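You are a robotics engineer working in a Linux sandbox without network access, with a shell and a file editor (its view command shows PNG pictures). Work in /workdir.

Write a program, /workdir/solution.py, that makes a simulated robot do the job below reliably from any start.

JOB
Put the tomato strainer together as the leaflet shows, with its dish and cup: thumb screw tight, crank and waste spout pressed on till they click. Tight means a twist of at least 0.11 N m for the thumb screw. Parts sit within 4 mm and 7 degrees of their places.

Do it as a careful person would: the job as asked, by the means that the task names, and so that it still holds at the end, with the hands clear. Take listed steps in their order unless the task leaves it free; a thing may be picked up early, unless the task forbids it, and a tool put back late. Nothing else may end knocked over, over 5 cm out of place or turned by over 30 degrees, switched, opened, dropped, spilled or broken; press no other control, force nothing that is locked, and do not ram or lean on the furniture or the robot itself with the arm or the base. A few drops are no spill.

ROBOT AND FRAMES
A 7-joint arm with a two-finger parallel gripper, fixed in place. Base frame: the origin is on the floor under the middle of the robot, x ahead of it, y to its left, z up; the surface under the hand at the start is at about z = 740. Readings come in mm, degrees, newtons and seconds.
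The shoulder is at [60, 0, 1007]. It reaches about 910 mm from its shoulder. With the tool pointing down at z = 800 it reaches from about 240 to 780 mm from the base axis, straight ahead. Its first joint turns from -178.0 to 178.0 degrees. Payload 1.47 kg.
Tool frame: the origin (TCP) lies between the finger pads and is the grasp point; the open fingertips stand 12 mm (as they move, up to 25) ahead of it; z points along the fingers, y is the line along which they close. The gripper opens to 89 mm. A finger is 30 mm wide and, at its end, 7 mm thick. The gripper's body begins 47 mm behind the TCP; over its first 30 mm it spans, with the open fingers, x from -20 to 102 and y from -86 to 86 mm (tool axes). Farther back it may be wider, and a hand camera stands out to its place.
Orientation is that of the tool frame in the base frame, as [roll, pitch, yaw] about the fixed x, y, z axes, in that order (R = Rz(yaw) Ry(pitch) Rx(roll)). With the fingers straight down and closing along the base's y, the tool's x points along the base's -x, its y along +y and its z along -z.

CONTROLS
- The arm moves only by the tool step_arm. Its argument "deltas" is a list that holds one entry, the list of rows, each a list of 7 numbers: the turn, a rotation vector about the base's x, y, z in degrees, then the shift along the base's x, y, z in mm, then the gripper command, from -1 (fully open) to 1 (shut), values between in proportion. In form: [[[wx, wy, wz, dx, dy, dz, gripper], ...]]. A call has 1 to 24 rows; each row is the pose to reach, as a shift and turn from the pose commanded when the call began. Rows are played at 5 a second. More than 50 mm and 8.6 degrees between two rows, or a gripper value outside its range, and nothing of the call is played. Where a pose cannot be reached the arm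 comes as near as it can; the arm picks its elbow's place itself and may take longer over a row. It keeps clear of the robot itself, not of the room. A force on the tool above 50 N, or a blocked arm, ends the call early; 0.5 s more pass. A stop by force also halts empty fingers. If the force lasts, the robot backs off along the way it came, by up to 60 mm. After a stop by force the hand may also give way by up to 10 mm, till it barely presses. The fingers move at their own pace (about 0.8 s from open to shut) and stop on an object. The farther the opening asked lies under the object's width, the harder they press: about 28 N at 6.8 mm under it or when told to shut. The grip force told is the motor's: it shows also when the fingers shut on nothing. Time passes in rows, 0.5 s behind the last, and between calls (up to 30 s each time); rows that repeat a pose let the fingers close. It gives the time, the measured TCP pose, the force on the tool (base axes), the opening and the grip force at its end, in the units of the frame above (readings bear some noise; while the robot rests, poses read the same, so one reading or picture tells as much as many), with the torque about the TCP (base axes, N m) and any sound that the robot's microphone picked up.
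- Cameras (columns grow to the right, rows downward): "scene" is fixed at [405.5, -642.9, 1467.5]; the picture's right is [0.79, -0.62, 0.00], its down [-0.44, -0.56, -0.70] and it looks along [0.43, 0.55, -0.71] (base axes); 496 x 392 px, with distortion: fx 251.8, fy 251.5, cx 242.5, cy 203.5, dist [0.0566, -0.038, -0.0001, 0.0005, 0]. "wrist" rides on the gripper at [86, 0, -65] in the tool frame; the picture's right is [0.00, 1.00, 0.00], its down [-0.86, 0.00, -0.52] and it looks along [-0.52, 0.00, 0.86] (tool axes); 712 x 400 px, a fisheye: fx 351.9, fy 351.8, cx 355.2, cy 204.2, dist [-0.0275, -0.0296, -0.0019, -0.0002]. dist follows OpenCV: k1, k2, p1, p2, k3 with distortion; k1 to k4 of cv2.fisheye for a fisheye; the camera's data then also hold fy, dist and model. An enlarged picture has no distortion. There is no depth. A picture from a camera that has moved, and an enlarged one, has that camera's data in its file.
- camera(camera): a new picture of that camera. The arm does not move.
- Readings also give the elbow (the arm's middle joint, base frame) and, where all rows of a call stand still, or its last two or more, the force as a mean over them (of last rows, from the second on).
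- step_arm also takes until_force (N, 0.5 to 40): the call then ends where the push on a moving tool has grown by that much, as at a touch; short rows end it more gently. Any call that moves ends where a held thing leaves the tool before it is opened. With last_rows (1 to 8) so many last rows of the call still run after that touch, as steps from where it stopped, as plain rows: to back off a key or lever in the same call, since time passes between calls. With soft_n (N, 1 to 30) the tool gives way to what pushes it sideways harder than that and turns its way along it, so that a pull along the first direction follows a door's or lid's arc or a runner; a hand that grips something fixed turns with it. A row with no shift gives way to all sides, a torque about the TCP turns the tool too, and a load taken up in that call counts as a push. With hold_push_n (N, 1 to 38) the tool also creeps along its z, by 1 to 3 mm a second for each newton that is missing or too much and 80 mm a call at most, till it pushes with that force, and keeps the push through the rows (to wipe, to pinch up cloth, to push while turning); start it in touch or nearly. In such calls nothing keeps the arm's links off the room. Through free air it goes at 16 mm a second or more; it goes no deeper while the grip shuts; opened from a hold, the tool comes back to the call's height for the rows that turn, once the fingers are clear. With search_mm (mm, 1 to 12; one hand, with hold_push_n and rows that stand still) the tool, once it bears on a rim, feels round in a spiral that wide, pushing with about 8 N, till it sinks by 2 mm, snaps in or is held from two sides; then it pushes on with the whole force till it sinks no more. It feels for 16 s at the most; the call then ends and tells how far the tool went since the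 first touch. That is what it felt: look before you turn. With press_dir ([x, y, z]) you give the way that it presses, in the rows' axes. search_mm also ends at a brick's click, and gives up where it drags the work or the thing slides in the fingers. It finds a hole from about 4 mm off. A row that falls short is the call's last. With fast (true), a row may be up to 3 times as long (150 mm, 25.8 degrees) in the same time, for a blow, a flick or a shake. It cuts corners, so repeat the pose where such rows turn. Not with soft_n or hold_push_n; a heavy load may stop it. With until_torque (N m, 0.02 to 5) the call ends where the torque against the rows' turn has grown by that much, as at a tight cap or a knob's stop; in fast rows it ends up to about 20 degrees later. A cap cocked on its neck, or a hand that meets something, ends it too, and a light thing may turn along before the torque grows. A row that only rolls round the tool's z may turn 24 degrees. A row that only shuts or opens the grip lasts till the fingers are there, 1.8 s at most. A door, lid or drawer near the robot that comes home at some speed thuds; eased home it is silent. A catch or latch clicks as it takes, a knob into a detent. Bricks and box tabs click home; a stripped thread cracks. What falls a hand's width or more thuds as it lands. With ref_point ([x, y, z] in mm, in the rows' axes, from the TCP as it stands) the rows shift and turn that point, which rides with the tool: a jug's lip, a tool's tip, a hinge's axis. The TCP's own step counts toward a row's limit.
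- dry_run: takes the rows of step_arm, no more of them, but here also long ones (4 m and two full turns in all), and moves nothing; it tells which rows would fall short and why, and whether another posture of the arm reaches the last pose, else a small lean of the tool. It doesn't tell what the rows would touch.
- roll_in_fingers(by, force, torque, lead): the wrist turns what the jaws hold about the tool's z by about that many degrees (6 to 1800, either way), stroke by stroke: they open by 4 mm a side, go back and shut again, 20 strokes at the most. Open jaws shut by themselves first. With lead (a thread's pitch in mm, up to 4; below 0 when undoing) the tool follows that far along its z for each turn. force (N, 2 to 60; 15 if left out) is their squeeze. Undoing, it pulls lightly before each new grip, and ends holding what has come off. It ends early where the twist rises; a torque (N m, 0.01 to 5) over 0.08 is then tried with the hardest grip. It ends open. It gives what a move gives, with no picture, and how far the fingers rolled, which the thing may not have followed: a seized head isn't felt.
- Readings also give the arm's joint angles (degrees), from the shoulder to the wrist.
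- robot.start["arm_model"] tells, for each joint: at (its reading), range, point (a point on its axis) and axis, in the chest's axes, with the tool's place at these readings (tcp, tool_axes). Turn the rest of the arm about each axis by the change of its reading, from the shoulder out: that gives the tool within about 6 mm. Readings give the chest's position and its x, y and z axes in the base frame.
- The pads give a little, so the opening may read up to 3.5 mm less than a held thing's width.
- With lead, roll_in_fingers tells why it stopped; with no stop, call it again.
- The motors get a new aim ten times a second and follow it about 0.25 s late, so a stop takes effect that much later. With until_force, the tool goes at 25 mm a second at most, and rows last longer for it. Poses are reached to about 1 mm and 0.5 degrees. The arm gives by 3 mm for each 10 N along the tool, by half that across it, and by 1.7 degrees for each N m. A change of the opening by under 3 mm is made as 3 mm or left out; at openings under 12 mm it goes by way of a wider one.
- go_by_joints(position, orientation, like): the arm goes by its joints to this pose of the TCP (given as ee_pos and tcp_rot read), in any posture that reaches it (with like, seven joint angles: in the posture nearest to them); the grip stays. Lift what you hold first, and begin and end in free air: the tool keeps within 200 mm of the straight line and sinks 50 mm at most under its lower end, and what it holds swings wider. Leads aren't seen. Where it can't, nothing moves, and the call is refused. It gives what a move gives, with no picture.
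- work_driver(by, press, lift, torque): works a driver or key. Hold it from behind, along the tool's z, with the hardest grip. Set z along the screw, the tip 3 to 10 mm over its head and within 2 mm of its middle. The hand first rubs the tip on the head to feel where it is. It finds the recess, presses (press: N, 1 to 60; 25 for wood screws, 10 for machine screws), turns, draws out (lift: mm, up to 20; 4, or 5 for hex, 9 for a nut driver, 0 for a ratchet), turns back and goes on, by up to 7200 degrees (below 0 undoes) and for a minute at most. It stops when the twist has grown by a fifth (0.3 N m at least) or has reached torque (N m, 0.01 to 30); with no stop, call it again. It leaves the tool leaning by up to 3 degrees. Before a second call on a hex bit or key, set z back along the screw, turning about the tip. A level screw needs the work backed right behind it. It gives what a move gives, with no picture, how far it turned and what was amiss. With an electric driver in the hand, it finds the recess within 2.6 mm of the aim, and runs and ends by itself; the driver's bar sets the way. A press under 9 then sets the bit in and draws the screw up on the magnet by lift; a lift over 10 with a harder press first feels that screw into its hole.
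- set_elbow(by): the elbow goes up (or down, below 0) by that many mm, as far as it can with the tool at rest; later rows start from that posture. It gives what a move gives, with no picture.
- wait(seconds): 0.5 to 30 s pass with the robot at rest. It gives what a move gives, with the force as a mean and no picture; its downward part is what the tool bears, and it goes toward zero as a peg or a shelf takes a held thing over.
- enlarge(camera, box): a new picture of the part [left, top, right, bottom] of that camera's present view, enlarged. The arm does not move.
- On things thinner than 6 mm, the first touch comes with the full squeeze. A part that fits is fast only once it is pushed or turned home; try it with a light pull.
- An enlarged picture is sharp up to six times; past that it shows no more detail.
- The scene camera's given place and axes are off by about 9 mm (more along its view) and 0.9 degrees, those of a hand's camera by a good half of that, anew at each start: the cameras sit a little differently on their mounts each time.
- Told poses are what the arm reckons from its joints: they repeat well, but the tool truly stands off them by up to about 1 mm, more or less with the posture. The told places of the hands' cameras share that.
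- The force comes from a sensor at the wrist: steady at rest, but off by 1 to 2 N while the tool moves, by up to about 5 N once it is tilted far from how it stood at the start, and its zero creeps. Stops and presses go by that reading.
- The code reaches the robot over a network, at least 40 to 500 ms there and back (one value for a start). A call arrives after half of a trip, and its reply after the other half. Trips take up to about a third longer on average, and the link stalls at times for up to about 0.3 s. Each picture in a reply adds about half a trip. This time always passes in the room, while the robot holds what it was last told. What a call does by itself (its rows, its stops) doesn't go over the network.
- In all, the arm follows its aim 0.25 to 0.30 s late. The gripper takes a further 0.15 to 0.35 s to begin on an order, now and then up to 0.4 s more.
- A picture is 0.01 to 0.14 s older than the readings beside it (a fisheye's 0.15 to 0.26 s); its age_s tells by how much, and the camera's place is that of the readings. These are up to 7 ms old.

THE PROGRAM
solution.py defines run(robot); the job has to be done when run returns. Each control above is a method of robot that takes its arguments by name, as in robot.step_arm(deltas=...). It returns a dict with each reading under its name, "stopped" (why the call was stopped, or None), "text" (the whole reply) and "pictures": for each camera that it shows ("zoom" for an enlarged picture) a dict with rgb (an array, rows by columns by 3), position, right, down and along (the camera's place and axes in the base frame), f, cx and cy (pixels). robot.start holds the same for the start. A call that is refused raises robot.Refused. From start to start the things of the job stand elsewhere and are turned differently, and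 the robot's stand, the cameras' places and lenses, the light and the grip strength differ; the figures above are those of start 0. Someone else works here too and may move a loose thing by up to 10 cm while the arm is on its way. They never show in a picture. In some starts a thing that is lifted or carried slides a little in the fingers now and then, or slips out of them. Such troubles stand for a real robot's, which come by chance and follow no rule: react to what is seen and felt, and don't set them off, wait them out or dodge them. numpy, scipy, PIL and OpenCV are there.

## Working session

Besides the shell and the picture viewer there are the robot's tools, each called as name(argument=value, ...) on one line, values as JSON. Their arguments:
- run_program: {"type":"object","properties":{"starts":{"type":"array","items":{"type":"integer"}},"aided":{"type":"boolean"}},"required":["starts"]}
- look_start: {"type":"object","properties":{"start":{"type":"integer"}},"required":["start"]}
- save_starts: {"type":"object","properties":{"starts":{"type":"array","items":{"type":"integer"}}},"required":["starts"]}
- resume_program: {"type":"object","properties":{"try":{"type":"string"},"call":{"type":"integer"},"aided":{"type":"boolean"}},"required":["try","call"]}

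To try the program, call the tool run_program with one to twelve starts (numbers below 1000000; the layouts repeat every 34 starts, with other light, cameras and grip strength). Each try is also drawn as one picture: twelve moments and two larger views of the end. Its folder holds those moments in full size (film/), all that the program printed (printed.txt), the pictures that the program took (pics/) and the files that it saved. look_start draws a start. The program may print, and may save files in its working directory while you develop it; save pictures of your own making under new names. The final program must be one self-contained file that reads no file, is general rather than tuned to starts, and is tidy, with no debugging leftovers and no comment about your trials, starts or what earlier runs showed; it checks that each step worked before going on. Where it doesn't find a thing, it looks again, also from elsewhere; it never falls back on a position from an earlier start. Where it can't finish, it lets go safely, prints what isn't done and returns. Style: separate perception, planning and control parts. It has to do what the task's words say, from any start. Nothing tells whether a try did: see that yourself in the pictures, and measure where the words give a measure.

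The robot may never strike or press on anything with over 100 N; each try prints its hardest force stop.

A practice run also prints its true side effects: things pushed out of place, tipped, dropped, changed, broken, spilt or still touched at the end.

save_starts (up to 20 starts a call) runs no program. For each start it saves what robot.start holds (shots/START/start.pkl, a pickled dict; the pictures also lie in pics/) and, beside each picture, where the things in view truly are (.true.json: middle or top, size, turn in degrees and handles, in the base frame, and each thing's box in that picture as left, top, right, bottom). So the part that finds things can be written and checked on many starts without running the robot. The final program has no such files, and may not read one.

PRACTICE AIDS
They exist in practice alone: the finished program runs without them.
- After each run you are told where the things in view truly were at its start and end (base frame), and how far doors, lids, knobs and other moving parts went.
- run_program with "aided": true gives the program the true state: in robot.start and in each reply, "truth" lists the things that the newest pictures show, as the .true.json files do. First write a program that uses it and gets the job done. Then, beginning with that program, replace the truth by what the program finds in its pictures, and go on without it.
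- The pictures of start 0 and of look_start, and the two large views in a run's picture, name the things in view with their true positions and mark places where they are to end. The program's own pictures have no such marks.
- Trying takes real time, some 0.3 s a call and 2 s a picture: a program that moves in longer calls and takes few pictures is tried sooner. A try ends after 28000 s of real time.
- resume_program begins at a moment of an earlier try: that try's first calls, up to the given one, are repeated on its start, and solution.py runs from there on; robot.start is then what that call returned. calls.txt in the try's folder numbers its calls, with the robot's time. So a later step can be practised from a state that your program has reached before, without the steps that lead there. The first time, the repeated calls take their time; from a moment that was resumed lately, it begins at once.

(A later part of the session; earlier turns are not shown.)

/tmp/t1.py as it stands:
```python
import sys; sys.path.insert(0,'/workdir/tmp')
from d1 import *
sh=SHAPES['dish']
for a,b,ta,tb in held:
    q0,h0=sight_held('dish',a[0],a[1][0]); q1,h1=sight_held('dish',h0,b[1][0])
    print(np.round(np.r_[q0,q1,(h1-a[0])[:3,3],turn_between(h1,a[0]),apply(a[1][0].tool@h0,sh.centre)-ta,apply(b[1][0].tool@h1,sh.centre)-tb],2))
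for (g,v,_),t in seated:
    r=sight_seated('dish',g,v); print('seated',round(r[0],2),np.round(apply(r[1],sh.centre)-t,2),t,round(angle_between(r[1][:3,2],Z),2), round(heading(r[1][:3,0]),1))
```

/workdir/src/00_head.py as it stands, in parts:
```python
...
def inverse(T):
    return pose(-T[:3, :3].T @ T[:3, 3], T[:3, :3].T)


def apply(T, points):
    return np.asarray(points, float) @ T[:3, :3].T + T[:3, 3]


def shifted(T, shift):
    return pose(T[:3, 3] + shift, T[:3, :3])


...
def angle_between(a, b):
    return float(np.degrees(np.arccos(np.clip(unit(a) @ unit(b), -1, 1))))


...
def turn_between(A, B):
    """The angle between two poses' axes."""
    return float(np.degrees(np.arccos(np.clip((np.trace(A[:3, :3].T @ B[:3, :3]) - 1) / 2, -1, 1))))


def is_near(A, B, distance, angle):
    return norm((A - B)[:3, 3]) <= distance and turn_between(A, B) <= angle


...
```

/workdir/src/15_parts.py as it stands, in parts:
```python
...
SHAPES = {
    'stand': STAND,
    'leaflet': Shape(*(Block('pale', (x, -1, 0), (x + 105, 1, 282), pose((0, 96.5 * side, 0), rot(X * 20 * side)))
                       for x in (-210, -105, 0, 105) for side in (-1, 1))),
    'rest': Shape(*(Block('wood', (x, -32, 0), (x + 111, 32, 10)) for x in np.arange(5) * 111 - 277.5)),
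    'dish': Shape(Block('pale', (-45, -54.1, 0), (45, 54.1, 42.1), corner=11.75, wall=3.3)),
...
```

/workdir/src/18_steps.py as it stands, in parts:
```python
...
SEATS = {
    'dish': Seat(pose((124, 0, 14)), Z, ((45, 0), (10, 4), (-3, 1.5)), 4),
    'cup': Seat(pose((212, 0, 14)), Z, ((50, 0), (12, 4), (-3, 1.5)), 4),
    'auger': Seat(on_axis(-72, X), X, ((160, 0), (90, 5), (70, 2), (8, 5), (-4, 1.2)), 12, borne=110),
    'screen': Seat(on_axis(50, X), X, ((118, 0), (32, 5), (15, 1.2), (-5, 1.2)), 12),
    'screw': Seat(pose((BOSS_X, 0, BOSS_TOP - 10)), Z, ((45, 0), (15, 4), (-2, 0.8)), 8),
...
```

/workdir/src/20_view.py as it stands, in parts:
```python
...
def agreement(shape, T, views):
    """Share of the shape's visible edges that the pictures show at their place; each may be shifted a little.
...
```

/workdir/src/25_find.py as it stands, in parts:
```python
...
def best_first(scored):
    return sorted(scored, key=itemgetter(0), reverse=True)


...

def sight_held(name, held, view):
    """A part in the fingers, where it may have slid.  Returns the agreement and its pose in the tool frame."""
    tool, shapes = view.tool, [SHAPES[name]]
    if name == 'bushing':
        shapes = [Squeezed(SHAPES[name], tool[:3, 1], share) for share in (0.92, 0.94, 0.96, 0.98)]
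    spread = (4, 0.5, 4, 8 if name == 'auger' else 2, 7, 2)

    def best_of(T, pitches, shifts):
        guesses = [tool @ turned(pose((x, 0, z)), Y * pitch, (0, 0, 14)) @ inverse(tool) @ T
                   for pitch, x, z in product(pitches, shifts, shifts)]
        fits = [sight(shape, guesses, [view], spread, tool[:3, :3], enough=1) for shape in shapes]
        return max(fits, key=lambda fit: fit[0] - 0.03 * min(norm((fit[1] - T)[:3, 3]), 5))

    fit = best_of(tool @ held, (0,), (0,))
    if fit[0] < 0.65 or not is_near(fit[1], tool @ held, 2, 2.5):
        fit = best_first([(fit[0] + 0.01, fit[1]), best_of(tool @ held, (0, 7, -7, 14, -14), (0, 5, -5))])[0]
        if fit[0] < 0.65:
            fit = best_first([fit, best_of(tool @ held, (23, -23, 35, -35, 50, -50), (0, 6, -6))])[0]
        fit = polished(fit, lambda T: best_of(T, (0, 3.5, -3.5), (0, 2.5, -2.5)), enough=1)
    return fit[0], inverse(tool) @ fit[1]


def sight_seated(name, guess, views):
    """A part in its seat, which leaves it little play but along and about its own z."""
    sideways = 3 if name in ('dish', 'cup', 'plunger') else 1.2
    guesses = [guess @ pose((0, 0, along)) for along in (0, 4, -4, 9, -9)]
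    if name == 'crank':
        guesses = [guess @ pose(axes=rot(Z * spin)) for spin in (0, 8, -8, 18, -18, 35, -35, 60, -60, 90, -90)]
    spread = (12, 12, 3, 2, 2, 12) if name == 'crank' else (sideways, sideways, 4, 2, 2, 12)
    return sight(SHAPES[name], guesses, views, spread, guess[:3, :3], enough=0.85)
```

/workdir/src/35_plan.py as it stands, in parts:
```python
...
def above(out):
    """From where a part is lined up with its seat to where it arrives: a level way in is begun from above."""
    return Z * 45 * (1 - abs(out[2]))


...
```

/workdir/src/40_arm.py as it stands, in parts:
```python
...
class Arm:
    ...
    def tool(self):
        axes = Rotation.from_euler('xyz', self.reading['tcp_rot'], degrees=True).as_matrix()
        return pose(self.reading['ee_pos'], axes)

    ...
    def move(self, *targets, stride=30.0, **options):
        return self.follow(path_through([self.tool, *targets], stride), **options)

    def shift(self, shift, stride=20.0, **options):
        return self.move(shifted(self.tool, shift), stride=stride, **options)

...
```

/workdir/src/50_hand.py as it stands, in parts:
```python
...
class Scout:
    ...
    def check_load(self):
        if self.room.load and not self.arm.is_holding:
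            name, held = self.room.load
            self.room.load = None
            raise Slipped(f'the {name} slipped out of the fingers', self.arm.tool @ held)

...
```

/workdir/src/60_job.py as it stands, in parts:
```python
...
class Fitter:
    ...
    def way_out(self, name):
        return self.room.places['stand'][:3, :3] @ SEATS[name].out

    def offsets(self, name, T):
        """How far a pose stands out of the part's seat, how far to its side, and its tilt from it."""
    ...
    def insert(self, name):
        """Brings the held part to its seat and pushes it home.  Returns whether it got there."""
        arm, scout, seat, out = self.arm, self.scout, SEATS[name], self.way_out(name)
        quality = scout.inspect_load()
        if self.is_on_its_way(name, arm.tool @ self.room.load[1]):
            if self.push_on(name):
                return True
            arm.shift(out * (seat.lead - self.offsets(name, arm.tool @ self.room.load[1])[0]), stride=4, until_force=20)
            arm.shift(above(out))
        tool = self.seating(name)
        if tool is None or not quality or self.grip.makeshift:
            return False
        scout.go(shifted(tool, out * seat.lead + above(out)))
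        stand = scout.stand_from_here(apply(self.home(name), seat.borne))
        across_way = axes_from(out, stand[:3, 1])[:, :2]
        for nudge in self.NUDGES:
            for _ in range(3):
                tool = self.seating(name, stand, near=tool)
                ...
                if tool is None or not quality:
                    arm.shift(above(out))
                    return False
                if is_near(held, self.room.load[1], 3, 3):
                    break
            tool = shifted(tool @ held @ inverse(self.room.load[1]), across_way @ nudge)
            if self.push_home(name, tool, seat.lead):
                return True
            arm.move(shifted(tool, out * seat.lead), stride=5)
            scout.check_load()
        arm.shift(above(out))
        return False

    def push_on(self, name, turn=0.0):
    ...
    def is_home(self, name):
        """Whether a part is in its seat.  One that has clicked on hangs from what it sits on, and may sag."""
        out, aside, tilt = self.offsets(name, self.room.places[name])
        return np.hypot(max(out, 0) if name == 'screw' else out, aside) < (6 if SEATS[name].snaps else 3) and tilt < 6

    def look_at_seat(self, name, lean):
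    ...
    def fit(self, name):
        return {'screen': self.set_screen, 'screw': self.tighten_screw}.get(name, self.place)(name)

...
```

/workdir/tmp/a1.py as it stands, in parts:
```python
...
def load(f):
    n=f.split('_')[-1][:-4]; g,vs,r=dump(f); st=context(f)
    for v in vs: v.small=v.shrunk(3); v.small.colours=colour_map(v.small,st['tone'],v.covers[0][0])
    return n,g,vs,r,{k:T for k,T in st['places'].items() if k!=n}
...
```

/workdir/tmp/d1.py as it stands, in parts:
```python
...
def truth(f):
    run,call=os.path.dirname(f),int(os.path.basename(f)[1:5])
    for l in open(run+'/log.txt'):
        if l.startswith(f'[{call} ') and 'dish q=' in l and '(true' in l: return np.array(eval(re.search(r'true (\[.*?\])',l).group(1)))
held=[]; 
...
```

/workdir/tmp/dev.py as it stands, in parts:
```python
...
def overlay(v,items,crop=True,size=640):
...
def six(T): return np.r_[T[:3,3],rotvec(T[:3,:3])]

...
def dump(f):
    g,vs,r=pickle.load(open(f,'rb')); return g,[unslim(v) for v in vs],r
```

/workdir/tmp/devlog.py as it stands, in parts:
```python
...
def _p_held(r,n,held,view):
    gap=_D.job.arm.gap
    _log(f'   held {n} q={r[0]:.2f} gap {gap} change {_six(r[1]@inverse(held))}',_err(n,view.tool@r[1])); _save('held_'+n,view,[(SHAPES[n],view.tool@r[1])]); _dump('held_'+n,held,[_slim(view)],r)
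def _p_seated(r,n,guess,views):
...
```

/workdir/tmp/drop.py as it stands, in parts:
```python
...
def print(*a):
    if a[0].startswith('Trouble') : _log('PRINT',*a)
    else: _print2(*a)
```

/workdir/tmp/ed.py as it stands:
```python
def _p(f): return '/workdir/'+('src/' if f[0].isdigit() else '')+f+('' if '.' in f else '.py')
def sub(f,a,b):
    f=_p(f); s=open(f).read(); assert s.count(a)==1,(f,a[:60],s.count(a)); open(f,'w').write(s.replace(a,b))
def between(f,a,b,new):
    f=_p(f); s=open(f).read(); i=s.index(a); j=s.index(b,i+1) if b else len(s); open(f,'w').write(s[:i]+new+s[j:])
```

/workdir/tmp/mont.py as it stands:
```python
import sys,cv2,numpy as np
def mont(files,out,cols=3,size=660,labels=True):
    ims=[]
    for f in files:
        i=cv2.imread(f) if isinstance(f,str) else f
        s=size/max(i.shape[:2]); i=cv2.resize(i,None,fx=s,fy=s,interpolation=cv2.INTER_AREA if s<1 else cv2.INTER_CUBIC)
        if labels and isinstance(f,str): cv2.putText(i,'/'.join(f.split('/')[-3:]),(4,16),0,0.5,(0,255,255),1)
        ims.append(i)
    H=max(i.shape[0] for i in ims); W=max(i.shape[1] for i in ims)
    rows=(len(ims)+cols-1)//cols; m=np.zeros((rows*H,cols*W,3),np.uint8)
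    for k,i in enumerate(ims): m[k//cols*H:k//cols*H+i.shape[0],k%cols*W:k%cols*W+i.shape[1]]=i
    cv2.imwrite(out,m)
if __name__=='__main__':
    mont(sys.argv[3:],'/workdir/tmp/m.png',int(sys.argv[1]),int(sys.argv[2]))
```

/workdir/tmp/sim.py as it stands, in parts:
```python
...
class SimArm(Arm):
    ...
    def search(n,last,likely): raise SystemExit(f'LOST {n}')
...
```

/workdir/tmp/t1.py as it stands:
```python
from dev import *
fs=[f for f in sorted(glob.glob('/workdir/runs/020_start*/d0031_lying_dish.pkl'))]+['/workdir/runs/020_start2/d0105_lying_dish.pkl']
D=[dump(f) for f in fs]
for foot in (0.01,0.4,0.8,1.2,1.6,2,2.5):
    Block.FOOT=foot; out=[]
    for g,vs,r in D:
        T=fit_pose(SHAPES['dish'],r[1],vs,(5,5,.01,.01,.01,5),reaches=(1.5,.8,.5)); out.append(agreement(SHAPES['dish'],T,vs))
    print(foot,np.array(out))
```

```bash
cd /workdir && sed -n 1,45p runs/040_start47/log.txt | cut -c1-200; ls runs/040_start47/ | grep -E "o00[3-9].*dish"; cat tmp/dev.py | head -60
```

```text
[27 38s]    stand [570.1 319.7 739.9  -0.   -0.  -90.1] mount [0.02, -1.19, -0.98, -0.43, 0.31, 0.48] agree [0.86, 0.89, 0.93, 0.87, 0.95]
[27 38s]    table [ 312.1 -449.1] [1002.2  924.4]
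[27 38s]    spotted leaflet:? rest:18 block:4 hopper:1 dish:0 cup:1 auger:2 screen:1 plunger:5 spout:2 crank:1 bushing:2 screw:1
[27 38s] STEP fit dish cpu 11
[27 38s]   grasp dish cost 10 #20 [ 613. -268.  782.] lean 0>0 face 5
[32 52s]    lying dish q=0.81 moved [ 0.9 -0.8 -0.1] 0deg err [ 1.3 -0.7 -0.1] (true [609.0, -225.0, 761.0] -85.0/0)
[32 52s]   grasp dish cost 11 #20 [ 615. -268.  782.] lean 0>-150 face 5
[36 60s]   took dish gap 2.8 22.5
[38 61s]    held dish q=0.77 gap 2.8 change [ 0.3  0.6 -1.2 -0.9 -1.1 -0.3] err [ 0.8 -1.   0.7] (true [609.0, -226.0, 791.0] -85.0/0)
[38 61s]    carry line [ 610. -227.] h29 > [ 550. -227.] h59 > [570. 196.] h59
[42 72s]    stand from here [ 0.1  0.1 -0.2]
[45 74s]    held dish q=0.78 gap 2.8 change [ 0.  -0.  -0.1 -0.1 -0.1 -0. ] err [ 0.5 -1.3  0.5] (true [569.0, 197.0, 819.0] -90.0/1)
[46 78s]    step_arm stopped in row 17: force  [] F [-0.2 -0.3  0.4] gap 2.8
[46 78s]   push dish False short by 4.9 [569. 153. 794.] lean 2>40 face -0 F [-0.2 -0.3  0.4] gap 2.8 j [  6.  25.  10. 115.  -5.  39.  20.]
[50 83s]    held dish q=0.83 gap 2.8 change [-0.1 -0.   0.1 -0.  -0.   0. ] err [ 0.1 -1.3  0.2] (true [570.0, 197.0, 819.0] -90.0/2)
[51 88s]    step_arm stopped in row 17: force  [] F [-0.6  0.2  0.3] gap 2.8
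[51 88s]   push dish False short by 5.0 [569. 153. 794.] lean 2>40 face -0 F [-0.6  0.2  0.3] gap 2.8 j [  7.  24.  10. 115.  -5.  39.  20.]
[55 92s]    held dish q=0.81 gap 2.8 change [ 0.   0.   0.   0.  -0.1 -0. ] err [ 0.2 -1.5  0.1] (true [570.0, 197.0, 820.0] -90.0/2)
[56 96s]    step_arm stopped in row 17: force  [] F [-0.2  0.2  0. ] gap 2.8
[56 96s]   push dish False short by 5.4 [571. 153. 794.] lean 2>38 face -0 F [-0.2  0.2  0. ] gap 2.8 j [  7.  25.  10. 115.  -5.  40.  20.]
[60 101s]    held dish q=0.82 gap 2.8 change [-0. -0.  0.  0. -0.  0.] err [ 0.  -2.   0.5] (true [570.0, 197.0, 819.0] -90.0/2)
[61 105s]    step_arm stopped in row 17: force  [] F [-0.1  0.  -0.1] gap 2.8
[61 105s]   push dish False short by 4.7 [568. 153. 794.] lean 2>37 face -0 F [-0.1  0.  -0.1] gap 2.8 j [  7.  24.  10. 115.  -5.  39.  20.]
[65 110s]    held dish q=0.79 gap 2.8 change [-0. -0.  0.  0. -0.  0.] err [ 0.3 -1.2  0.4] (true [570.0, 197.0, 819.0] -90.0/2)
[66 114s]    step_arm stopped in row 17: force  [] F [-0.4  0.1  0.1] gap 2.8
[66 114s]   push dish False short by 4.5 [569. 155. 794.] lean 2>36 face -0 F [-0.4  0.1  0.1] gap 2.8 j [  7.  24.  10. 115.  -5.  39.  20.]
[70 119s]    held dish q=0.78 gap 2.8 change [ 0.1  0.  -0.1 -0.  -0.1 -0.1] err [ 1.  -1.6  0.3] (true [569.0, 197.0, 819.0] -90.0/2)
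[71 124s]    step_arm stopped in row 19: force  [] F [-0.5  0.   0.8] gap 2.8
[71 124s]   push dish False short by 2.2 [569. 152. 794.] lean 2>35 face -0 F [-0.5  0.   0.8] gap 2.8 j [  8.  25.   9. 115.  -5.  39.  20.]
[73 127s]   laying dish [ 528. -236.  780.] lean 2>5 face -30
[73 127s]    carry line [569. 195.] h58 > [ 550. -200.] h40
[76 137s]    step_arm stopped in row 11: force  [] F [-0.1 -0.1 -0.2] gap 2.8
[78 140s]   grasp dish cost 9 #20 [ 528. -237.  782.] lean 0>53 face -30
[82 144s]    lying dish q=0.78 moved [ 0.8  0.5 -0.2] 1deg err [ 0.8 -0.5 -0. ] (true [550.0, -199.0, 761.0] -121.0/0)
[82 144s]   grasp dish cost 8 #20 [ 529. -237.  782.] lean 0>142 face -31
[86 152s]   took dish gap 2.8 22.5
[88 153s]    held dish q=0.78 gap 2.8 change [-0.7  0.5  0.8 -0.9 -0.5 -0.5] err [-0.7 -1.1 -1.4] (true [550.0, -198.0, 791.0] -120.0/0)
[88 153s]    carry line [ 549. -199.] h27 > [570. 196.] h59
[91 161s]    stand from here [ 0.3  0.3 -0.1]
[94 164s]    held dish q=0.81 gap 2.8 change [-0.  -0.  -0.  -0.  -0.1  0. ] err [-0.2 -1.3 -1.4] (true [571.0, 197.0, 821.0] -91.0/1)
[95 168s]    step_arm stopped in row 19: force  [] F [-0.3  0.6 -0.1] gap 2.8
[95 168s]   push dish False short by 2.6 [571. 153. 796.] lean 1>54 face -0 F [-0.3  0.6 -0.1] gap 2.8 j [  8.  25.   8. 114.  -3.  40.  19.]
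[99 173s]    held dish q=0.78 gap 2.8 change [-0.1 -0.   0.1  0.  -0.   0.1] err [-0.6 -1.2 -2.1] (true [571.0, 197.0, 822.0] -91.0/1)
[100 178s]    step_arm stopped in row 19: force  [] F [-0.1 -0.1  0. ] gap 2.8
[100 178s]   push dish True short by -0.4 [571. 153. 796.] lean 2>52 face -0 F [-0.1 -0.1  0. ] gap 2.8 j [  9.  25.   8. 114.  -4.  40.  19.]
o0032_lying_dish.jpg
o0038_held_dish.jpg
o0045_held_dish.jpg
o0050_held_dish.jpg
o0055_held_dish.jpg
o0060_held_dish.jpg
o0065_held_dish.jpg
o0070_held_dish.jpg
o0082_lying_dish.jpg
o0088_held_dish.jpg
o0094_held_dish.jpg
o0099_held_dish.jpg
import glob,pickle,sys,time,os,json
sys.path.insert(0,'/workdir/tmp')
from mont import mont
for f in sorted(glob.glob('/workdir/src/*.py')): exec(compile(open(f).read(),f,'exec'))
np.set_printoptions(precision=2,suppress=True,linewidth=200)
def loadv(f,mount=np.eye(4)): return View(pickle.load(open('/workdir/runs/'+f+'.pkl','rb'))[0],mount)
def overlay(v,items,crop=True,size=640):
    im=v.rgb[:,:,::-1].copy(); allp=[]
    for sh,T in items:
        p,_=sh.edges(T,v.eye,4/v.scale_at(apply(T,sh.centre))); 
        for c,pl in v.covers:
            if c is not sh: p=p[~c.hides(pl,p,v.eye)]
        u=v.project(p); allp.append(u[v.holds(u)])
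    u=np.vstack(allp)
    if not len(u): return im
    lo=np.maximum(u.min(0)-25,0).astype(int); hi=np.minimum(u.max(0)+25,v.size).astype(int)
    if not crop: lo=np.zeros(2,int); hi=v.size
    s=size/max(hi-lo); im=cv2.resize(im[lo[1]:hi[1],lo[0]:hi[0]],None,fx=s,fy=s,interpolation=cv2.INTER_CUBIC)
    for q in (u-lo+0.5)*s-0.5: cv2.circle(im,(int(q[0]*16),int(q[1]*16)),10,(255,0,255),-1,cv2.LINE_AA,4)
    return im
def six(T): return np.r_[T[:3,3],rotvec(T[:3,:3])]

def unslim(d):
    v=View.__new__(View); v.__dict__.update(d); v.rgb=cv2.imdecode(d['png'],1)
    lab=cv2.cvtColor(v.rgb.astype(np.float32)/255,cv2.COLOR_RGB2Lab); v.lab=cv2.GaussianBlur(lab*np.float32((1,1.6,1.6)),(0,0),0.7)
    v.covers=[(hand_shape(d['gap']),v.tool)]+[(SHAPES[n],T) for n,T in d['covers']]; return v
def dump(f):
    g,vs,r=pickle.load(open(f,'rb')); return g,[unslim(v) for v in vs],r
```

```bash
cd /workdir/tmp && cat > /tmp/t2.py <<'EOF'
import sys; sys.path.insert(0,'/workdir/tmp')
from d1 import *
sh=SHAPES['dish']
runs=[r for r in sorted(glob.glob('/workdir/runs/0[34][0-9]_start*')) if len(glob.glob(r+'/d00*_held_dish.pkl'))>=2 and r[14:17] in('037','040')]
print(runs[1])
for run in (runs[1],'/workdir/runs/040_start47'):
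  h=None
  for f in sorted(glob.glob(run+'/d00*_held_dish.pkl')):
    g,v,r=dump(f); q,h=sight_held('dish',g if h is None or '0088' in f else h,v[0]); T=v[0].tool@h
    print(f[-28:],round(q,2),round(r[0],2),apply(T,sh.centre)-truth(f),apply(v[0].tool@r[1],sh.centre)-truth(f),'tilt',round(angle_between(T[:3,2],Z),1),T[:3,2])
    if run==runs[1]: cv2.imwrite('/tmp/h%s.png'%f[-18:-14],overlay(v[0],[(sh,T)],crop=False))
EOF
OMP_NUM_THREADS=1 python3 /tmp/t2.py; ls /tmp/h0*.png; grep -h "push dish" ../runs/037*/log.txt ../runs/040*/log.txt | cut -c1-70
```

```text
/workdir/runs/037_start13
_start13/d0039_held_dish.pkl 0.73 0.68 [ 0.16 -0.59 -0.21] [ 1.32 -0.83  0.1 ] tilt 0.7 [0.01 0.01 1.  ]
_start13/d0046_held_dish.pkl 0.66 0.85 [ 2.29 -0.52  4.03] [ 0.66 -0.29 -1.66] tilt 1.3 [ 0.02 -0.01  1.  ]
_start13/d0049_held_dish.pkl 0.91 0.82 [ 0.14 -0.33 -0.49] [-0.18 -0.27 -1.51] tilt 0.8 [-0.01 -0.01  1.  ]
_start47/d0038_held_dish.pkl 0.76 0.77 [ 0.41 -0.11  0.36] [ 0.83 -1.05  0.74] tilt 1.0 [0.01 0.01 1.  ]
_start47/d0045_held_dish.pkl 0.79 0.78 [ 0.17 -0.34  0.19] [ 0.49 -1.33  0.56] tilt 0.5 [-0.01 -0.01  1.  ]
_start47/d0050_held_dish.pkl 0.88 0.83 [-0.31 -0.21 -0.29] [ 0.09 -1.26  0.25] tilt 0.9 [-0.01 -0.01  1.  ]
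_start47/d0055_held_dish.pkl 0.88 0.81 [-0.19 -0.41 -0.45] [ 0.23 -1.45  0.14] tilt 0.8 [-0.01 -0.01  1.  ]
_start47/d0060_held_dish.pkl 0.87 0.82 [-0.38 -0.96  0.04] [ 0.02 -1.98  0.52] tilt 1.1 [-0.02 -0.01  1.  ]
_start47/d0065_held_dish.pkl 0.87 0.79 [-0.15 -0.19 -0.06] [ 0.26 -1.21  0.43] tilt 1.1 [-0.01 -0.02  1.  ]
_start47/d0070_held_dish.pkl 0.88 0.78 [ 0.5  -0.54 -0.35] [ 0.96 -1.6   0.3 ] tilt 0.9 [-0.01 -0.01  1.  ]
_start47/d0088_held_dish.pkl 0.82 0.78 [ 0.1  -0.37  0.09] [-0.72 -1.1  -1.35] tilt 0.7 [ 0.01 -0.    1.  ]
_start47/d0094_held_dish.pkl 0.87 0.81 [ 0.03 -0.34 -0.11] [-0.17 -1.34 -1.3 ] tilt 0.8 [-0.   -0.01  1.  ]
_start47/d0099_held_dish.pkl 0.87 0.78 [-0.38 -0.22 -0.74] [-0.62 -1.18 -2.06] tilt 0.6 [-0.   -0.01  1.  ]
/tmp/h0039.png
/tmp/h0046.png
/tmp/h0049.png
[49 90s]   push dish True short by -0.9 [670.   3. 797.] lean 1>-1 fac
[50 92s]   push dish True short by -1.5 [572. 152. 803.] lean 0>-42 fa
[46 80s]   push dish True short by -0.6 [622. -56. 798.] lean 1>-128 f
[46 82s]   push dish False short by 2.2 [623.  95. 799.] lean 1>-41 fa
[51 92s]   push dish False short by 2.2 [623.  95. 799.] lean 1>-33 fa
[56 102s]   push dish False short by 4.2 [625.  95. 799.] lean 1>-28 f
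[61 112s]   push dish True short by -2.0 [622.  95. 799.] lean 1>-28 f
[49 85s]   push dish True short by -1.1 [518.  44. 797.] lean 0>-136 f
[46 104s]   push dish False short by 2.5 [622.  92. 797.] lean 1>-73 f
[51 116s]   push dish False short by 2.7 [623.  92. 797.] lean 1>-66 f
[56 128s]   push dish False short by 4.5 [624.  92. 798.] lean 1>-70 f
[61 140s]   push dish False short by 2.4 [621.  92. 797.] lean 1>-74 f
[66 152s]   push dish True short by -1.5 [622.  93. 797.] lean 1>-75 f
[46 105s]   push dish True short by -0.7 [568. 143. 797.] lean 1>-106 
[46 82s]   push dish True short by -1.5 [673. 144. 798.] lean 1>-61 fa
[46 87s]   push dish True short by -1.8 [623.  94. 798.] lean 1>-76 fa
[49 87s]   push dish True short by -1.8 [572.  93. 797.] lean 1>-73 fa
[46 78s]   push dish False short by 4.9 [569. 153. 794.] lean 2>40 fac
[51 88s]   push dish False short by 5.0 [569. 153. 794.] lean 2>40 fac
[56 96s]   push dish False short by 5.4 [571. 153. 794.] lean 2>38 fac
[61 105s]   push dish False short by 4.7 [568. 153. 794.] lean 2>37 fa
[66 114s]   push dish False short by 4.5 [569. 155. 794.] lean 2>36 fa
[71 124s]   push dish False short by 2.2 [569. 152. 794.] lean 2>35 fa
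[95 168s]   push dish False short by 2.6 [571. 153. 796.] lean 1>54 fa
[100 178s]   push dish True short by -0.4 [571. 153. 796.] lean 2>52 f
[46 93s]   push dish True short by -1.8 [622. -56. 798.] lean 1>-66 fa
[46 75s]   push dish True short by -1.4 [518.  43. 798.] lean 1>-148 f
[49 89s]   push dish True short by 1.6 [622.  94. 798.] lean 1>-45 fac
```

```bash
cd /workdir/tmp && cat > /tmp/t3.py <<'EOF'
import sys; sys.path.insert(0,'/workdir/tmp')
from d1 import *
sh=SHAPES['dish']; run='/workdir/runs/037_start13'
g,v,r=dump(run+'/d0039_held_dish.pkl'); q,h=sight_held('dish',g,v[0]); print(q,six(h@inverse(g)),six(r[1]@inverse(g)))
f=run+'/d0046_held_dish.pkl'; g,v,r=dump(f); v=v[0]
for s in (h,g,r[1]):
    q,h2=sight_held('dish',s,v); print(q,six(h2@inverse(s)),apply(v.tool@h2,sh.centre)-truth(f),'start agree',agreement(sh,v.tool@s,[v]),apply(v.tool@s,sh.centre)-truth(f))
    if s is h: cv2.imwrite('/tmp/a.png',overlay(v,[(sh,v.tool@h2)],crop=False))
cv2.imwrite('/tmp/b.png',overlay(v,[(sh,v.tool@h2)],crop=False))
EOF
OMP_NUM_THREADS=1 python3 /tmp/t3.py; python3 mont.py 2 700 /tmp/a.png /tmp/b.png; grep -E "^\[(3[5-9]|4[0-9]|50) " ../runs/037_start13/log.txt | cut -c1-170
```

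```text
0.7327101483412474 [-0.67 -0.42 -0.13 -0.03 -0.31 -0.  ] [ 0.56 -0.18 -0.68 -0.34  0.03 -0.3 ]
0.6577442114911428 [ 1.96 -0.05  0.84  0.02 -0.97 -0.09] [ 2.29 -0.52  4.03] start agree 0.18750604107381627 [ 0.76 -0.57  4.84]
0.9419397938521625 [-1.23 -0.26  6.6   0.83  0.17  0.2 ] [ 0.87 -0.3  -0.82] start agree 0.19980619489587745 [ 1.88 -0.93  5.15]
0.9418853602378305 [ 0.12 -0.03 -0.88 -0.03  0.53 -0.21] [ 0.87 -0.29 -0.81] start agree 0.6997735404615484 [ 0.66 -0.29 -1.66]
[37 68s]   took dish gap 2.8 24.9
[39 69s]    held dish q=0.68 gap 2.8 change [ 0.6 -0.2 -0.7 -0.3  0.  -0.3] err [ 1.3 -0.8  0.1] (true [610.0, -225.0, 791.0] -85.0/0)
[39 69s]    carry line [ 611. -226.] h29 > [ 538. -255.] h40 > [571. 196.] h59
[43 77s]    stand from here [-0.1 -0.2 -0.2]
[46 80s]    held dish q=0.85 gap 2.8 change [-1.4 -0.3  7.5  0.9 -0.4  0.4] err [ 0.7 -0.3 -1.7] (true [569.0, 197.0, 815.0] -90.0/1)
[49 87s]    held dish q=0.82 gap 2.8 change [-0.1 -0.   0.2  0.1  0.   0.1] err [-0.2 -0.3 -1.6] (true [571.0, 196.0, 822.0] -90.0/1)
[50 92s]    step_arm stopped in row 19: force  [] F [-0.2 -0.8  0.9] gap 2.8
[50 92s]   push dish True short by -1.5 [572. 152. 803.] lean 0>-42 face 0 F [-0.2 -0.8  0.9] gap 2.8 j [  9.  25.   8. 113.  -5.  42.  20.]
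```

View /workdir/tmp/m.png

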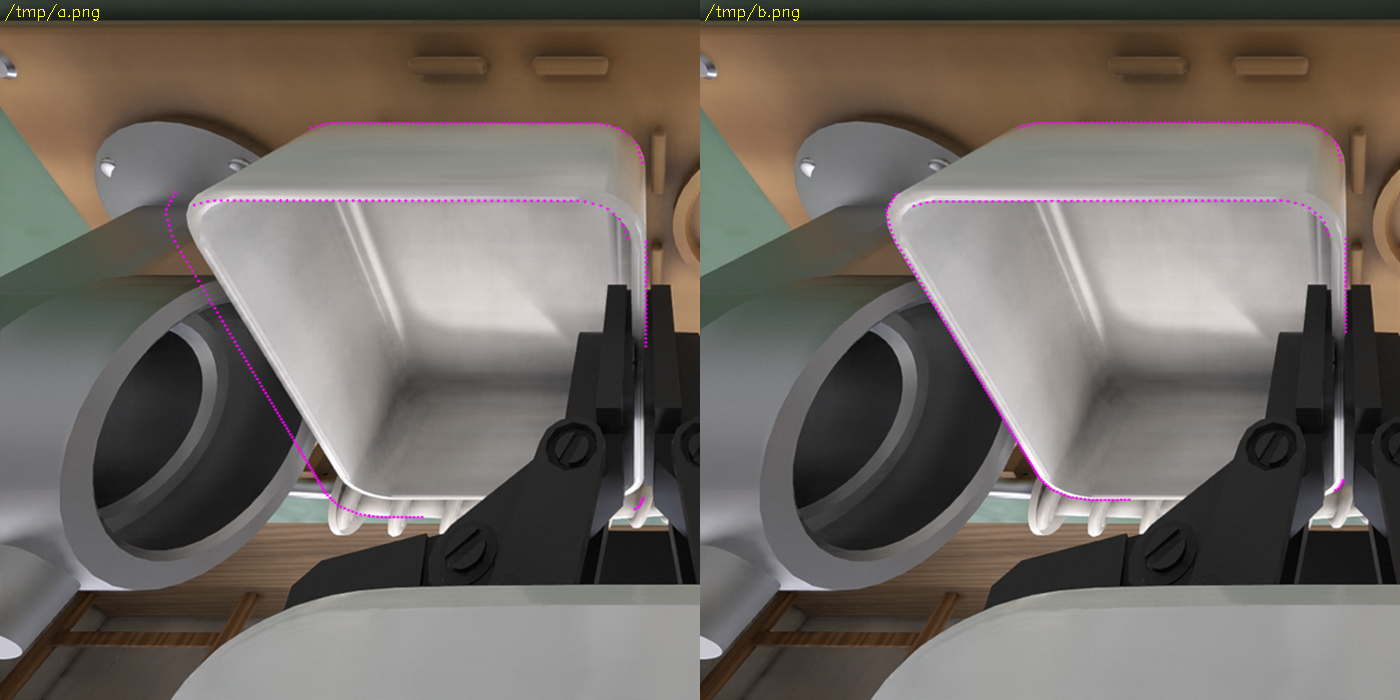

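```bash
cd /workdir/tmp && cat > /tmp/t4.py <<'EOF'
import sys,re; sys.path.insert(0,'/workdir/tmp')
from dev import *
import dev
def truth(f,n):
    run,call=os.path.dirname(f),int(os.path.basename(f)[1:5])
    for l in open(run+'/log.txt'):
        if l.startswith(f'[{call} ') and f'held {n} q=' in l and '(true' in l: return np.array(eval(re.search(r'true (\[.*?\])',l).group(1)))
src=open('/workdir/src/25_find.py').read(); i=src.index('def sight_held'); j=src.index('def sight_seated')
exec(src[i:j].replace('def sight_held','def sight_held2').replace("if fit[0] < 0.65 or not is_near(fit[1], tool @ held, 2, 2.5)","if fit[0] < 0.7 or not is_near(fit[1], tool @ held, 1.2, 1.5)"),dev.__dict__)
fs=sorted(glob.glob('/workdir/runs/037_start*/d*_held_*.pkl')+glob.glob('/workdir/runs/040_start*/d*_held_*.pkl'))[int(sys.argv[1])::2]
cnt=0; tt=0
for f in fs:
    n=f[:-4].split('_')[-1]; t=truth(f,n); g,v,r=dump(f); v=v[0]
    if t is None: continue
    if r[0]>=0.72 and is_near(v.tool@r[1],v.tool@g,1.0,1.3) : continue
    a=dev.sight_held(n,g,v); t0=time.process_time(); b=dev.sight_held2(n,g,v); tt+=time.process_time()-t0; cnt+=1
    if not is_near(a[1],b[1],0.7,1): print(f[14:],round(a[0],2),round(b[0],2),apply(v.tool@a[1],SHAPES[n].centre)-t,apply(v.tool@b[1],SHAPES[n].centre)-t,round(turn_between(a[1],b[1]),1),flush=True)
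print(len(fs),cnt,tt/cnt)
EOF
(OMP_NUM_THREADS=1 timeout 570 python3 /tmp/t4.py 0 > /tmp/o0.txt &  OMP_NUM_THREADS=1 timeout 570 python3 /tmp/t4.py 1 > /tmp/o1.txt; wait); cat /tmp/o0.txt /tmp/o1.txt
```

```text
037_start16/d0094_held_auger.pkl 0.81 0.85 [ 0.23 -0.22 -0.2 ] [ 0.23 -0.23 -0.02] 2.5
040_start12/d0137_held_screw.pkl 0.9 0.92 [ 0.35 -0.   -0.56] [ 0.31  0.15 -0.57] 21.2
040_start47/d0758_held_crank.pkl 0.9 0.92 [-0.24 -0.42 -0.2 ] [ 1.15 -0.3  -2.87] 5.0
040_start48/d0213_held_screen.pkl 0.82 0.84 [ 0.44  0.3  -0.62] [-0.05  0.25 -0.52] 0.6
186 49 3.6203883951224496
037_start16/d0087_held_auger.pkl 0.82 0.83 [-0.15  0.48  0.14] [-0.17  0.51 -0.31] 0.6
040_start47/d0749_held_crank.pkl 0.92 0.94 [ 0.22 -0.46 -1.32] [ 0.01 -0.56  4.05] 9.2
040_start48/d0084_held_auger.pkl 0.8 0.81 [-0.26  0.56 -0.21] [-0.23  0.66 -0.15] 1.9
040_start48/d0553_held_plunger.pkl 0.8 0.82 [ 0.6  -0.68 -0.97] [ 0.38 -0.56 -1.24] 0.5
040_start50/d0142_held_auger.pkl 0.77 0.8 [-0.37 -0.81 -0.28] [-0.34 -0.77 -0.56] 1.2
186 59 3.5827321359321997
```

```bash
cd /workdir/tmp && cat > /tmp/e2.py <<'EOF'
import sys; sys.path.insert(0,'/workdir/tmp')
from ed import *
sub('25_find',"if fit[0] < 0.65 or not is_near(fit[1], tool @ held, 2, 2.5):","if fit[0] < 0.7 or not is_near(fit[1], tool @ held, 1.2, 1.5):")
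sub('25_find',"best_first([(fit[0] + 0.01, fit[1]),","best_first([(fit[0] + 0.025, fit[1]),")
sub('60_job',"""            arm.shift(out * (seat.lead - self.offsets(name, arm.tool @ self.room.load[1])[0]), stride=4, until_force=20)
            arm.shift(above(out))
""","""            self.back_out(name)
            arm.shift(above(out))
""")
sub('60_job',"""            arm.move(shifted(tool, out * seat.lead), stride=5)
            scout.check_load()
        arm.shift(above(out))
        return False
""","""            met_nothing = (arm.tool - tool)[:3, 3] @ out < 1
            self.back_out(name)
            if met_nothing:
                break
        arm.shift(above(out))
        return False

    def back_out(self, name):
        \"\"\"Draws the held part out of its seat's mouth.  After a firm push, that takes more than one move.\"\"\"
        for _ in range(4):
            self.scout.check_load()
            left = SEATS[name].lead - self.offsets(name, self.arm.tool @ self.room.load[1])[0]
            if left > 1.5:
                self.arm.shift(self.way_out(name) * left, stride=5, until_force=20)
""")
sub('60_job',"""        return np.hypot(max(out, 0) if name == 'screw' else out, aside) < (6 if SEATS[name].snaps else 3) and tilt < 6
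""","""        if name in ('dish', 'cup') and out > 1 and tilt > 2.2:
            return False  # it stands on one of the ribs round its place
        return np.hypot(max(out, 0) if name == 'screw' else out, aside) < (6 if SEATS[name].snaps else 3) and tilt < 6
""")
EOF
python3 /tmp/e2.py; OMP_NUM_THREADS=1 python3 /tmp/t1.py | head -4; cat ../src/30_paths.py ../src/32_room.py ../src/33_route.py
```

```text
[ 0.96  0.91 -0.96 -0.01  0.16  0.46 -0.87 -0.01 -0.26  0.17 -0.5  -0.8 ]
[ 0.73  0.94 -0.6  -0.79  5.54  0.53  0.16 -0.59 -0.21  0.87 -0.3  -0.81]
[ 0.86  0.88 -0.83  0.21  0.61  0.51 -0.06 -0.39 -0.41 -0.02  0.19 -0.63]
[ 0.8   0.85 -1.04  0.56  0.24  0.14  0.72  0.   -0.54  0.5   0.1  -0.54]
# =============================================================================
# Planning: paths
# =============================================================================

def lean_and_facing(T):
    """A tool pose's swing away from straight down, and its facing, counted so that the last joint can follow."""
    lean = shortest_turn(-Z, T[:3, 2])
    outward = heading(T[:3, 3] - WRIST_TO_TCP[2] * T[:3, 2] - SHOULDER)
    return lean, outward + wrapped(heading(rot(-lean) @ T[:3, 0]) - outward)


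AS_LENGTH = np.array([1, 1, 1, 4, 4, 4])


def coordinates(T):
    """A tool pose's position, lean and facing."""
    lean, facing = lean_and_facing(T)
    return np.r_[T[:3, 3], lean[:2], facing]


def path_through(poses, stride, turn=7.5):
    """Poses along straight lines through the given ones, at most a stride and a turn apart."""
    path = []
    for a, b in zip(poses, poses[1:]):
        (lean_a, facing_a), (lean_b, facing_b) = lean_and_facing(a), lean_and_facing(b)
        if abs(wrapped(facing_b - facing_a)) < 20:
            facing_b = facing_a + wrapped(facing_b - facing_a)
        sweep = np.hypot(norm(lean_b - lean_a), facing_b - facing_a) * 1.1
        count = int(max(norm(b[:3, 3] - a[:3, 3]) / stride, sweep / turn)) + 1
        for t in np.arange(1, count + 1) / count:
            path.append(pose(a[:3, 3] + t * (b[:3, 3] - a[:3, 3]),
                             rot(lean_a + t * (lean_b - lean_a)) @ tool_axes(facing_a + t * (facing_b - facing_a))))
    return path


def evenly(start, end):
    """Joint angles from the one set to the other, in steps that move the tool little."""
    return np.linspace(start, end, int(np.abs((end - start) * (3, 3, 2, 2, 1, 1, 0.7)).max() / 7) + 3)


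def breaks_in(points):
    """Where to cut a bent way, so that no piece strays far from a straight line or sags under its ends."""
    aside = np.linalg.norm(points[:, None] - np.linspace(points[0], points[-1], 20), axis=2).min(1).max()
    if aside < 120 and points[:, 2].min() > points[[0, -1], 2].min() - 25:
        return [len(points) - 1]
    half = len(points) // 2
    return breaks_in(points[:half + 1]) + [half + i for i in breaks_in(points[half:])]


def coarse_first(steps):
    return steps[4::8] + steps[::8] + steps[2::4] + steps[1::2]


def cheapest_chain(costs):
    """The stations from the first to the second by the cheapest links; empty if they aren't linked."""
    before, chain = dijkstra(costs, indices=0, return_predecessors=True)[1], [1]
    while chain[0] > 0:
        chain.insert(0, int(before[chain[0]]))
    return tuple(chain) if chain[0] == 0 else ()


# =============================================================================
# Planning: keeping clear of things
# =============================================================================

OBSTACLES = {**SHAPES,
             'rest': Shape(Block('wood', (-277.5, -32, 0), (277.5, 32, 10)),
                           Block('wood', (-277.5, -26, 0), (277.5, 26, 45))),
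             'block': Shape(SHAPES['block'].solids[0]),
             'leaflet': Shape(*(Block('pale', (-210, -30 * (side < 0), 0), (210, 30 * (side > 0), 282),
                                      pose((0, -96.5 * side, 0), rot(X * -20 * side))) for side in (-1, 1)))}

# What has to be free about the stand: where the crank swings, and where auger and screen come in.
WORK_SPACE = Shape(rod('pale', (88, -158), (88, -65), place=BARREL), rod('pale', (45, MOUTH_X), (45, 400), place=BARREL))


@lru_cache(None)
def part_skin(name):
    return SHAPES[name].skin(9)


class Room:
    """Where things are, and what the hand holds: (name, pose in the tool frame) or None."""
    FAR, MARGIN, FOREARM_RADIUS = 40.0, 25.0, 65.0

    def __init__(self):
        self.places = {}
        self.load = None
        self.table = None

    @contextmanager
    def supposing(self, name, place):
        """The room as it would be with a thing at that place, or without it."""
        places = self.places
        self.places = {other: T for other, T in {**places, name: place}.items() if T is not None}
        try:
            yield
        finally:
            self.places = places

    def centre(self, name):
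        return apply(self.places[name], SHAPES[name].centre)

    def is_over(self, name, point, margin=0.0):
        """Whether the point lies over a thing's outline."""
        if name not in self.places:
            return False
        local, points = apply(inverse(self.places[name]), point)[:2], SHAPES[name].points[:, :2]
        return bool(np.all((local > points.min(0) - margin) & (local < points.max(0) + margin)))

    def may_lie_at(self, point):
        return not self.is_over('leaflet', point) and (self.table is None or self.from_table_edge(point) > -30)

    def from_table_edge(self, point):
        return cv2.pointPolygonTest(self.table, (float(point[0]), float(point[1])), True)

    def from_work_space(self, points):
        return WORK_SPACE.distance(self.places['stand'], points).min()

    def is_in_the_way(self, name):
        return name in self.places and self.from_work_space(apply(self.places[name], part_skin(name))) < 0

    def gap(self, points, ignore=(), nearest=FAR):
        """How near the points come to the table or a thing."""
        if 'table' not in ignore:
            nearest = min(nearest, points[:, 2].min() - TABLE)
        for name, T in self.places.items():
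            shape = OBSTACLES[name]
            if name in ignore:
                continue
            local = apply(inverse(T), points)
            near = np.all((local > shape.points.min(0) - nearest) & (local < shape.points.max(0) + nearest), axis=1)
            if near.any():
                nearest = min(nearest, shape.distance(T, points[near]).min())
        return nearest

    def hand_points(self, tool, opening, loaded=True):
        points = hand_skin(round(opening))
        if self.load and loaded:
            points = np.vstack([points, apply(self.load[1], part_skin(self.load[0]))])
        return apply(tool, points)

    def clearance(self, tool, opening, joints=None, ignore=(), loaded=True):
        """How near the arm, the hand and its load come to anything; minus infinity out of reach."""
        joints = best_posture(tool) if joints is None else joints
        if joints is None:
            return -np.inf
        elbow, wrist = elbow_and_wrist(joints)
        forearm = self.gap(np.linspace(elbow[0], wrist[0], 8), set(ignore) - {'table'}, self.FAR + self.FOREARM_RADIUS)
        return min(self.gap(self.hand_points(tool, opening, loaded), ignore), forearm - self.FOREARM_RADIUS)


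class Router:
    """Finds a clear way of the hand to a goal: the cheapest chain of legs between stations strewn round both ends.

    A leg is (the poses to go through, the joint angles at the last, whether the joints lead).  It is
    a line, a curve such as evenly turning joints would draw, or a swing of the joints themselves.
    """
    STOP_COST, HEADROOM = 150.0, 150.0

    def __init__(self, room, start, joints, goal, opening, chance):
        self.room, self.opening, self.joints = room, opening, joints
        self.stations = [start, goal, *self.strewn(start, goal, chance)]
        self.spots = np.array([coordinates(T) for T in self.stations])
        gaps = np.array([room.clearance(start, opening, joints), room.clearance(goal, opening)])
        self.least = np.minimum(gaps - 1, 0.7 * gaps)
        self.posture = lru_cache(None)(self.posture)

    def height(self, tool):
        return self.room.hand_points(tool, self.opening)[:, 2].min() - TABLE

    def strewn(self, start, goal, chance):
        """Poses over both ends, along the way that the joints would take, and at random in between."""
        steps = [0 * Z] + [60 * bearing(turn) for turn in range(0, 360, 90)]
        for end, lift, step in product((start, goal), (30, 65, 110, 160, 230), steps):
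            yield shifted(end, Z * lift + step)
        for joints, lift in product(np.linspace(self.joints, best_posture(goal), 6)[1:-1], (0, 70, 150)):
            yield shifted(tool_pose(joints), Z * lift)
        a, b = coordinates(start), coordinates(goal)
        for count in range(130):
            position = a[:3] + chance.uniform(-0.1, 1.1) * (b - a)[:3] + chance.normal(0, 100, 3)
            turn = a[3:] + np.clip(chance.uniform(-0.3, 1.3), 0, 1) * (b - a)[3:]
            lean = turn[:2] + chance.normal(0, 22, 2) * (count % 4 == 0)
            T = pose(position, rot((*lean, 0)) @ tool_axes(turn[2]))
            yield shifted(T, Z * (Room.MARGIN + 3 + 300 * chance.uniform() ** (2 if self.room.load else 1) - self.height(T)))

    def hazard(self, tool):
        """The empty hand does well to pass over all loose parts; a load, to stay low and well over the table."""
        if not self.room.load:
            return 1 + 3 * np.clip((self.HEADROOM - self.height(tool)) / 60, 0, 1)
        name, held = self.room.load
        points = apply(tool @ held, SHAPES[name].points)
        fall = max(points[:, 2].min() - TABLE, 0)
        return 1 + fall / 100 + 6 * fall / max(self.room.from_table_edge(points.mean(0)) + 10, 5)

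    def is_clear(self, tool, joints):
        """Whether a pose keeps the margin, which narrows to the ends."""
        far = np.linalg.norm((self.spots[:2] - coordinates(tool)) * AS_LENGTH, axis=1)
        margin = min(Room.MARGIN, *(self.least + 0.12 * np.maximum(far - 25, 0)))
        return joints is not None and tool[2, 2] < 0.5 and self.room.clearance(tool, self.opening, joints) >= margin

    def posture(self, station):
        joints = best_posture(self.stations[station])
        return joints if self.is_clear(self.stations[station], joints) else None

    def tracked(self, joints, poses):
        """The leg through the poses, as a list; None if it isn't clear or the arm can't follow it."""
        steps = []
        for T in path_through([tool_pose(joints), *poses], 20, 6):
            joints = followed(joints, T)
            if joints is None:
                return None
            steps.append((T, joints))
        return [(poses, joints, False)] if all(self.is_clear(*step) for step in coarse_first(steps)) else None

    def line(self, joints, station):
        return self.tracked(joints, [self.stations[station]])

    def curve(self, joints, station):
        poses = [tool_pose(angles) for angles in evenly(joints, self.posture(station))[1:-1:2]]
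        return self.tracked(joints, poses + [self.stations[station]])

    def swing(self, joints, station):
        """Legs that are each as direct as the robot wants them; None if the way isn't clear."""
        steps = [(tool_pose(angles), angles) for angles in evenly(joints, self.posture(station))]
        ends = [steps[i] for i in breaks_in(np.array([T[:3, 3] for T, _ in steps]))]
        if any(is_cramped(angles) for _, angles in ends):  # the robot might pick another posture, and so another way
            return self.curve(joints, station)
        if not all(self.is_clear(*step) for step in coarse_first(steps[1:-1])):
            return None
        return [([T], angles, True) for T, angles in ends]

    def way(self, manner, strain):
        """A list of legs in that manner, or None.  strain: how much more awkward than need be the arm may arrive."""
        hazards = np.array([self.hazard(T) for T in self.stations])
        lengths = np.linalg.norm((self.spots[:, None] - self.spots) * AS_LENGTH, axis=2)
        costs = lengths * (hazards[:, None] + hazards) / 2 + self.STOP_COST
        limit = awkwardness(best_posture(self.stations[1])) + strain

        @lru_cache(None)
        def legs(chain):
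            """The legs along a chain of stations; its first link that fails is struck off."""
            before = legs(chain[:-1]) if len(chain) > 2 else []
            if before is None:
                return None
            a, b = chain[-2:]
            is_step = min(a, b) < 2 and is_near(self.stations[a], self.stations[b], 240, 30)
            more = (Router.line if is_step else manner)(self, before[-1][1] if before else self.joints, b)
            if more is None or (b == 1 and awkwardness(more[-1][1]) > limit):
                costs[a, b] = np.inf
                return None
            return before + more

        for _ in range(700):
            chain = cheapest_chain(costs)
            blocked = [station for station in chain[1:] if self.posture(station) is None]
            costs[:, blocked] = np.inf
            if not chain or (not blocked and legs(chain)):
                return legs(chain) if chain else None
        return None
```

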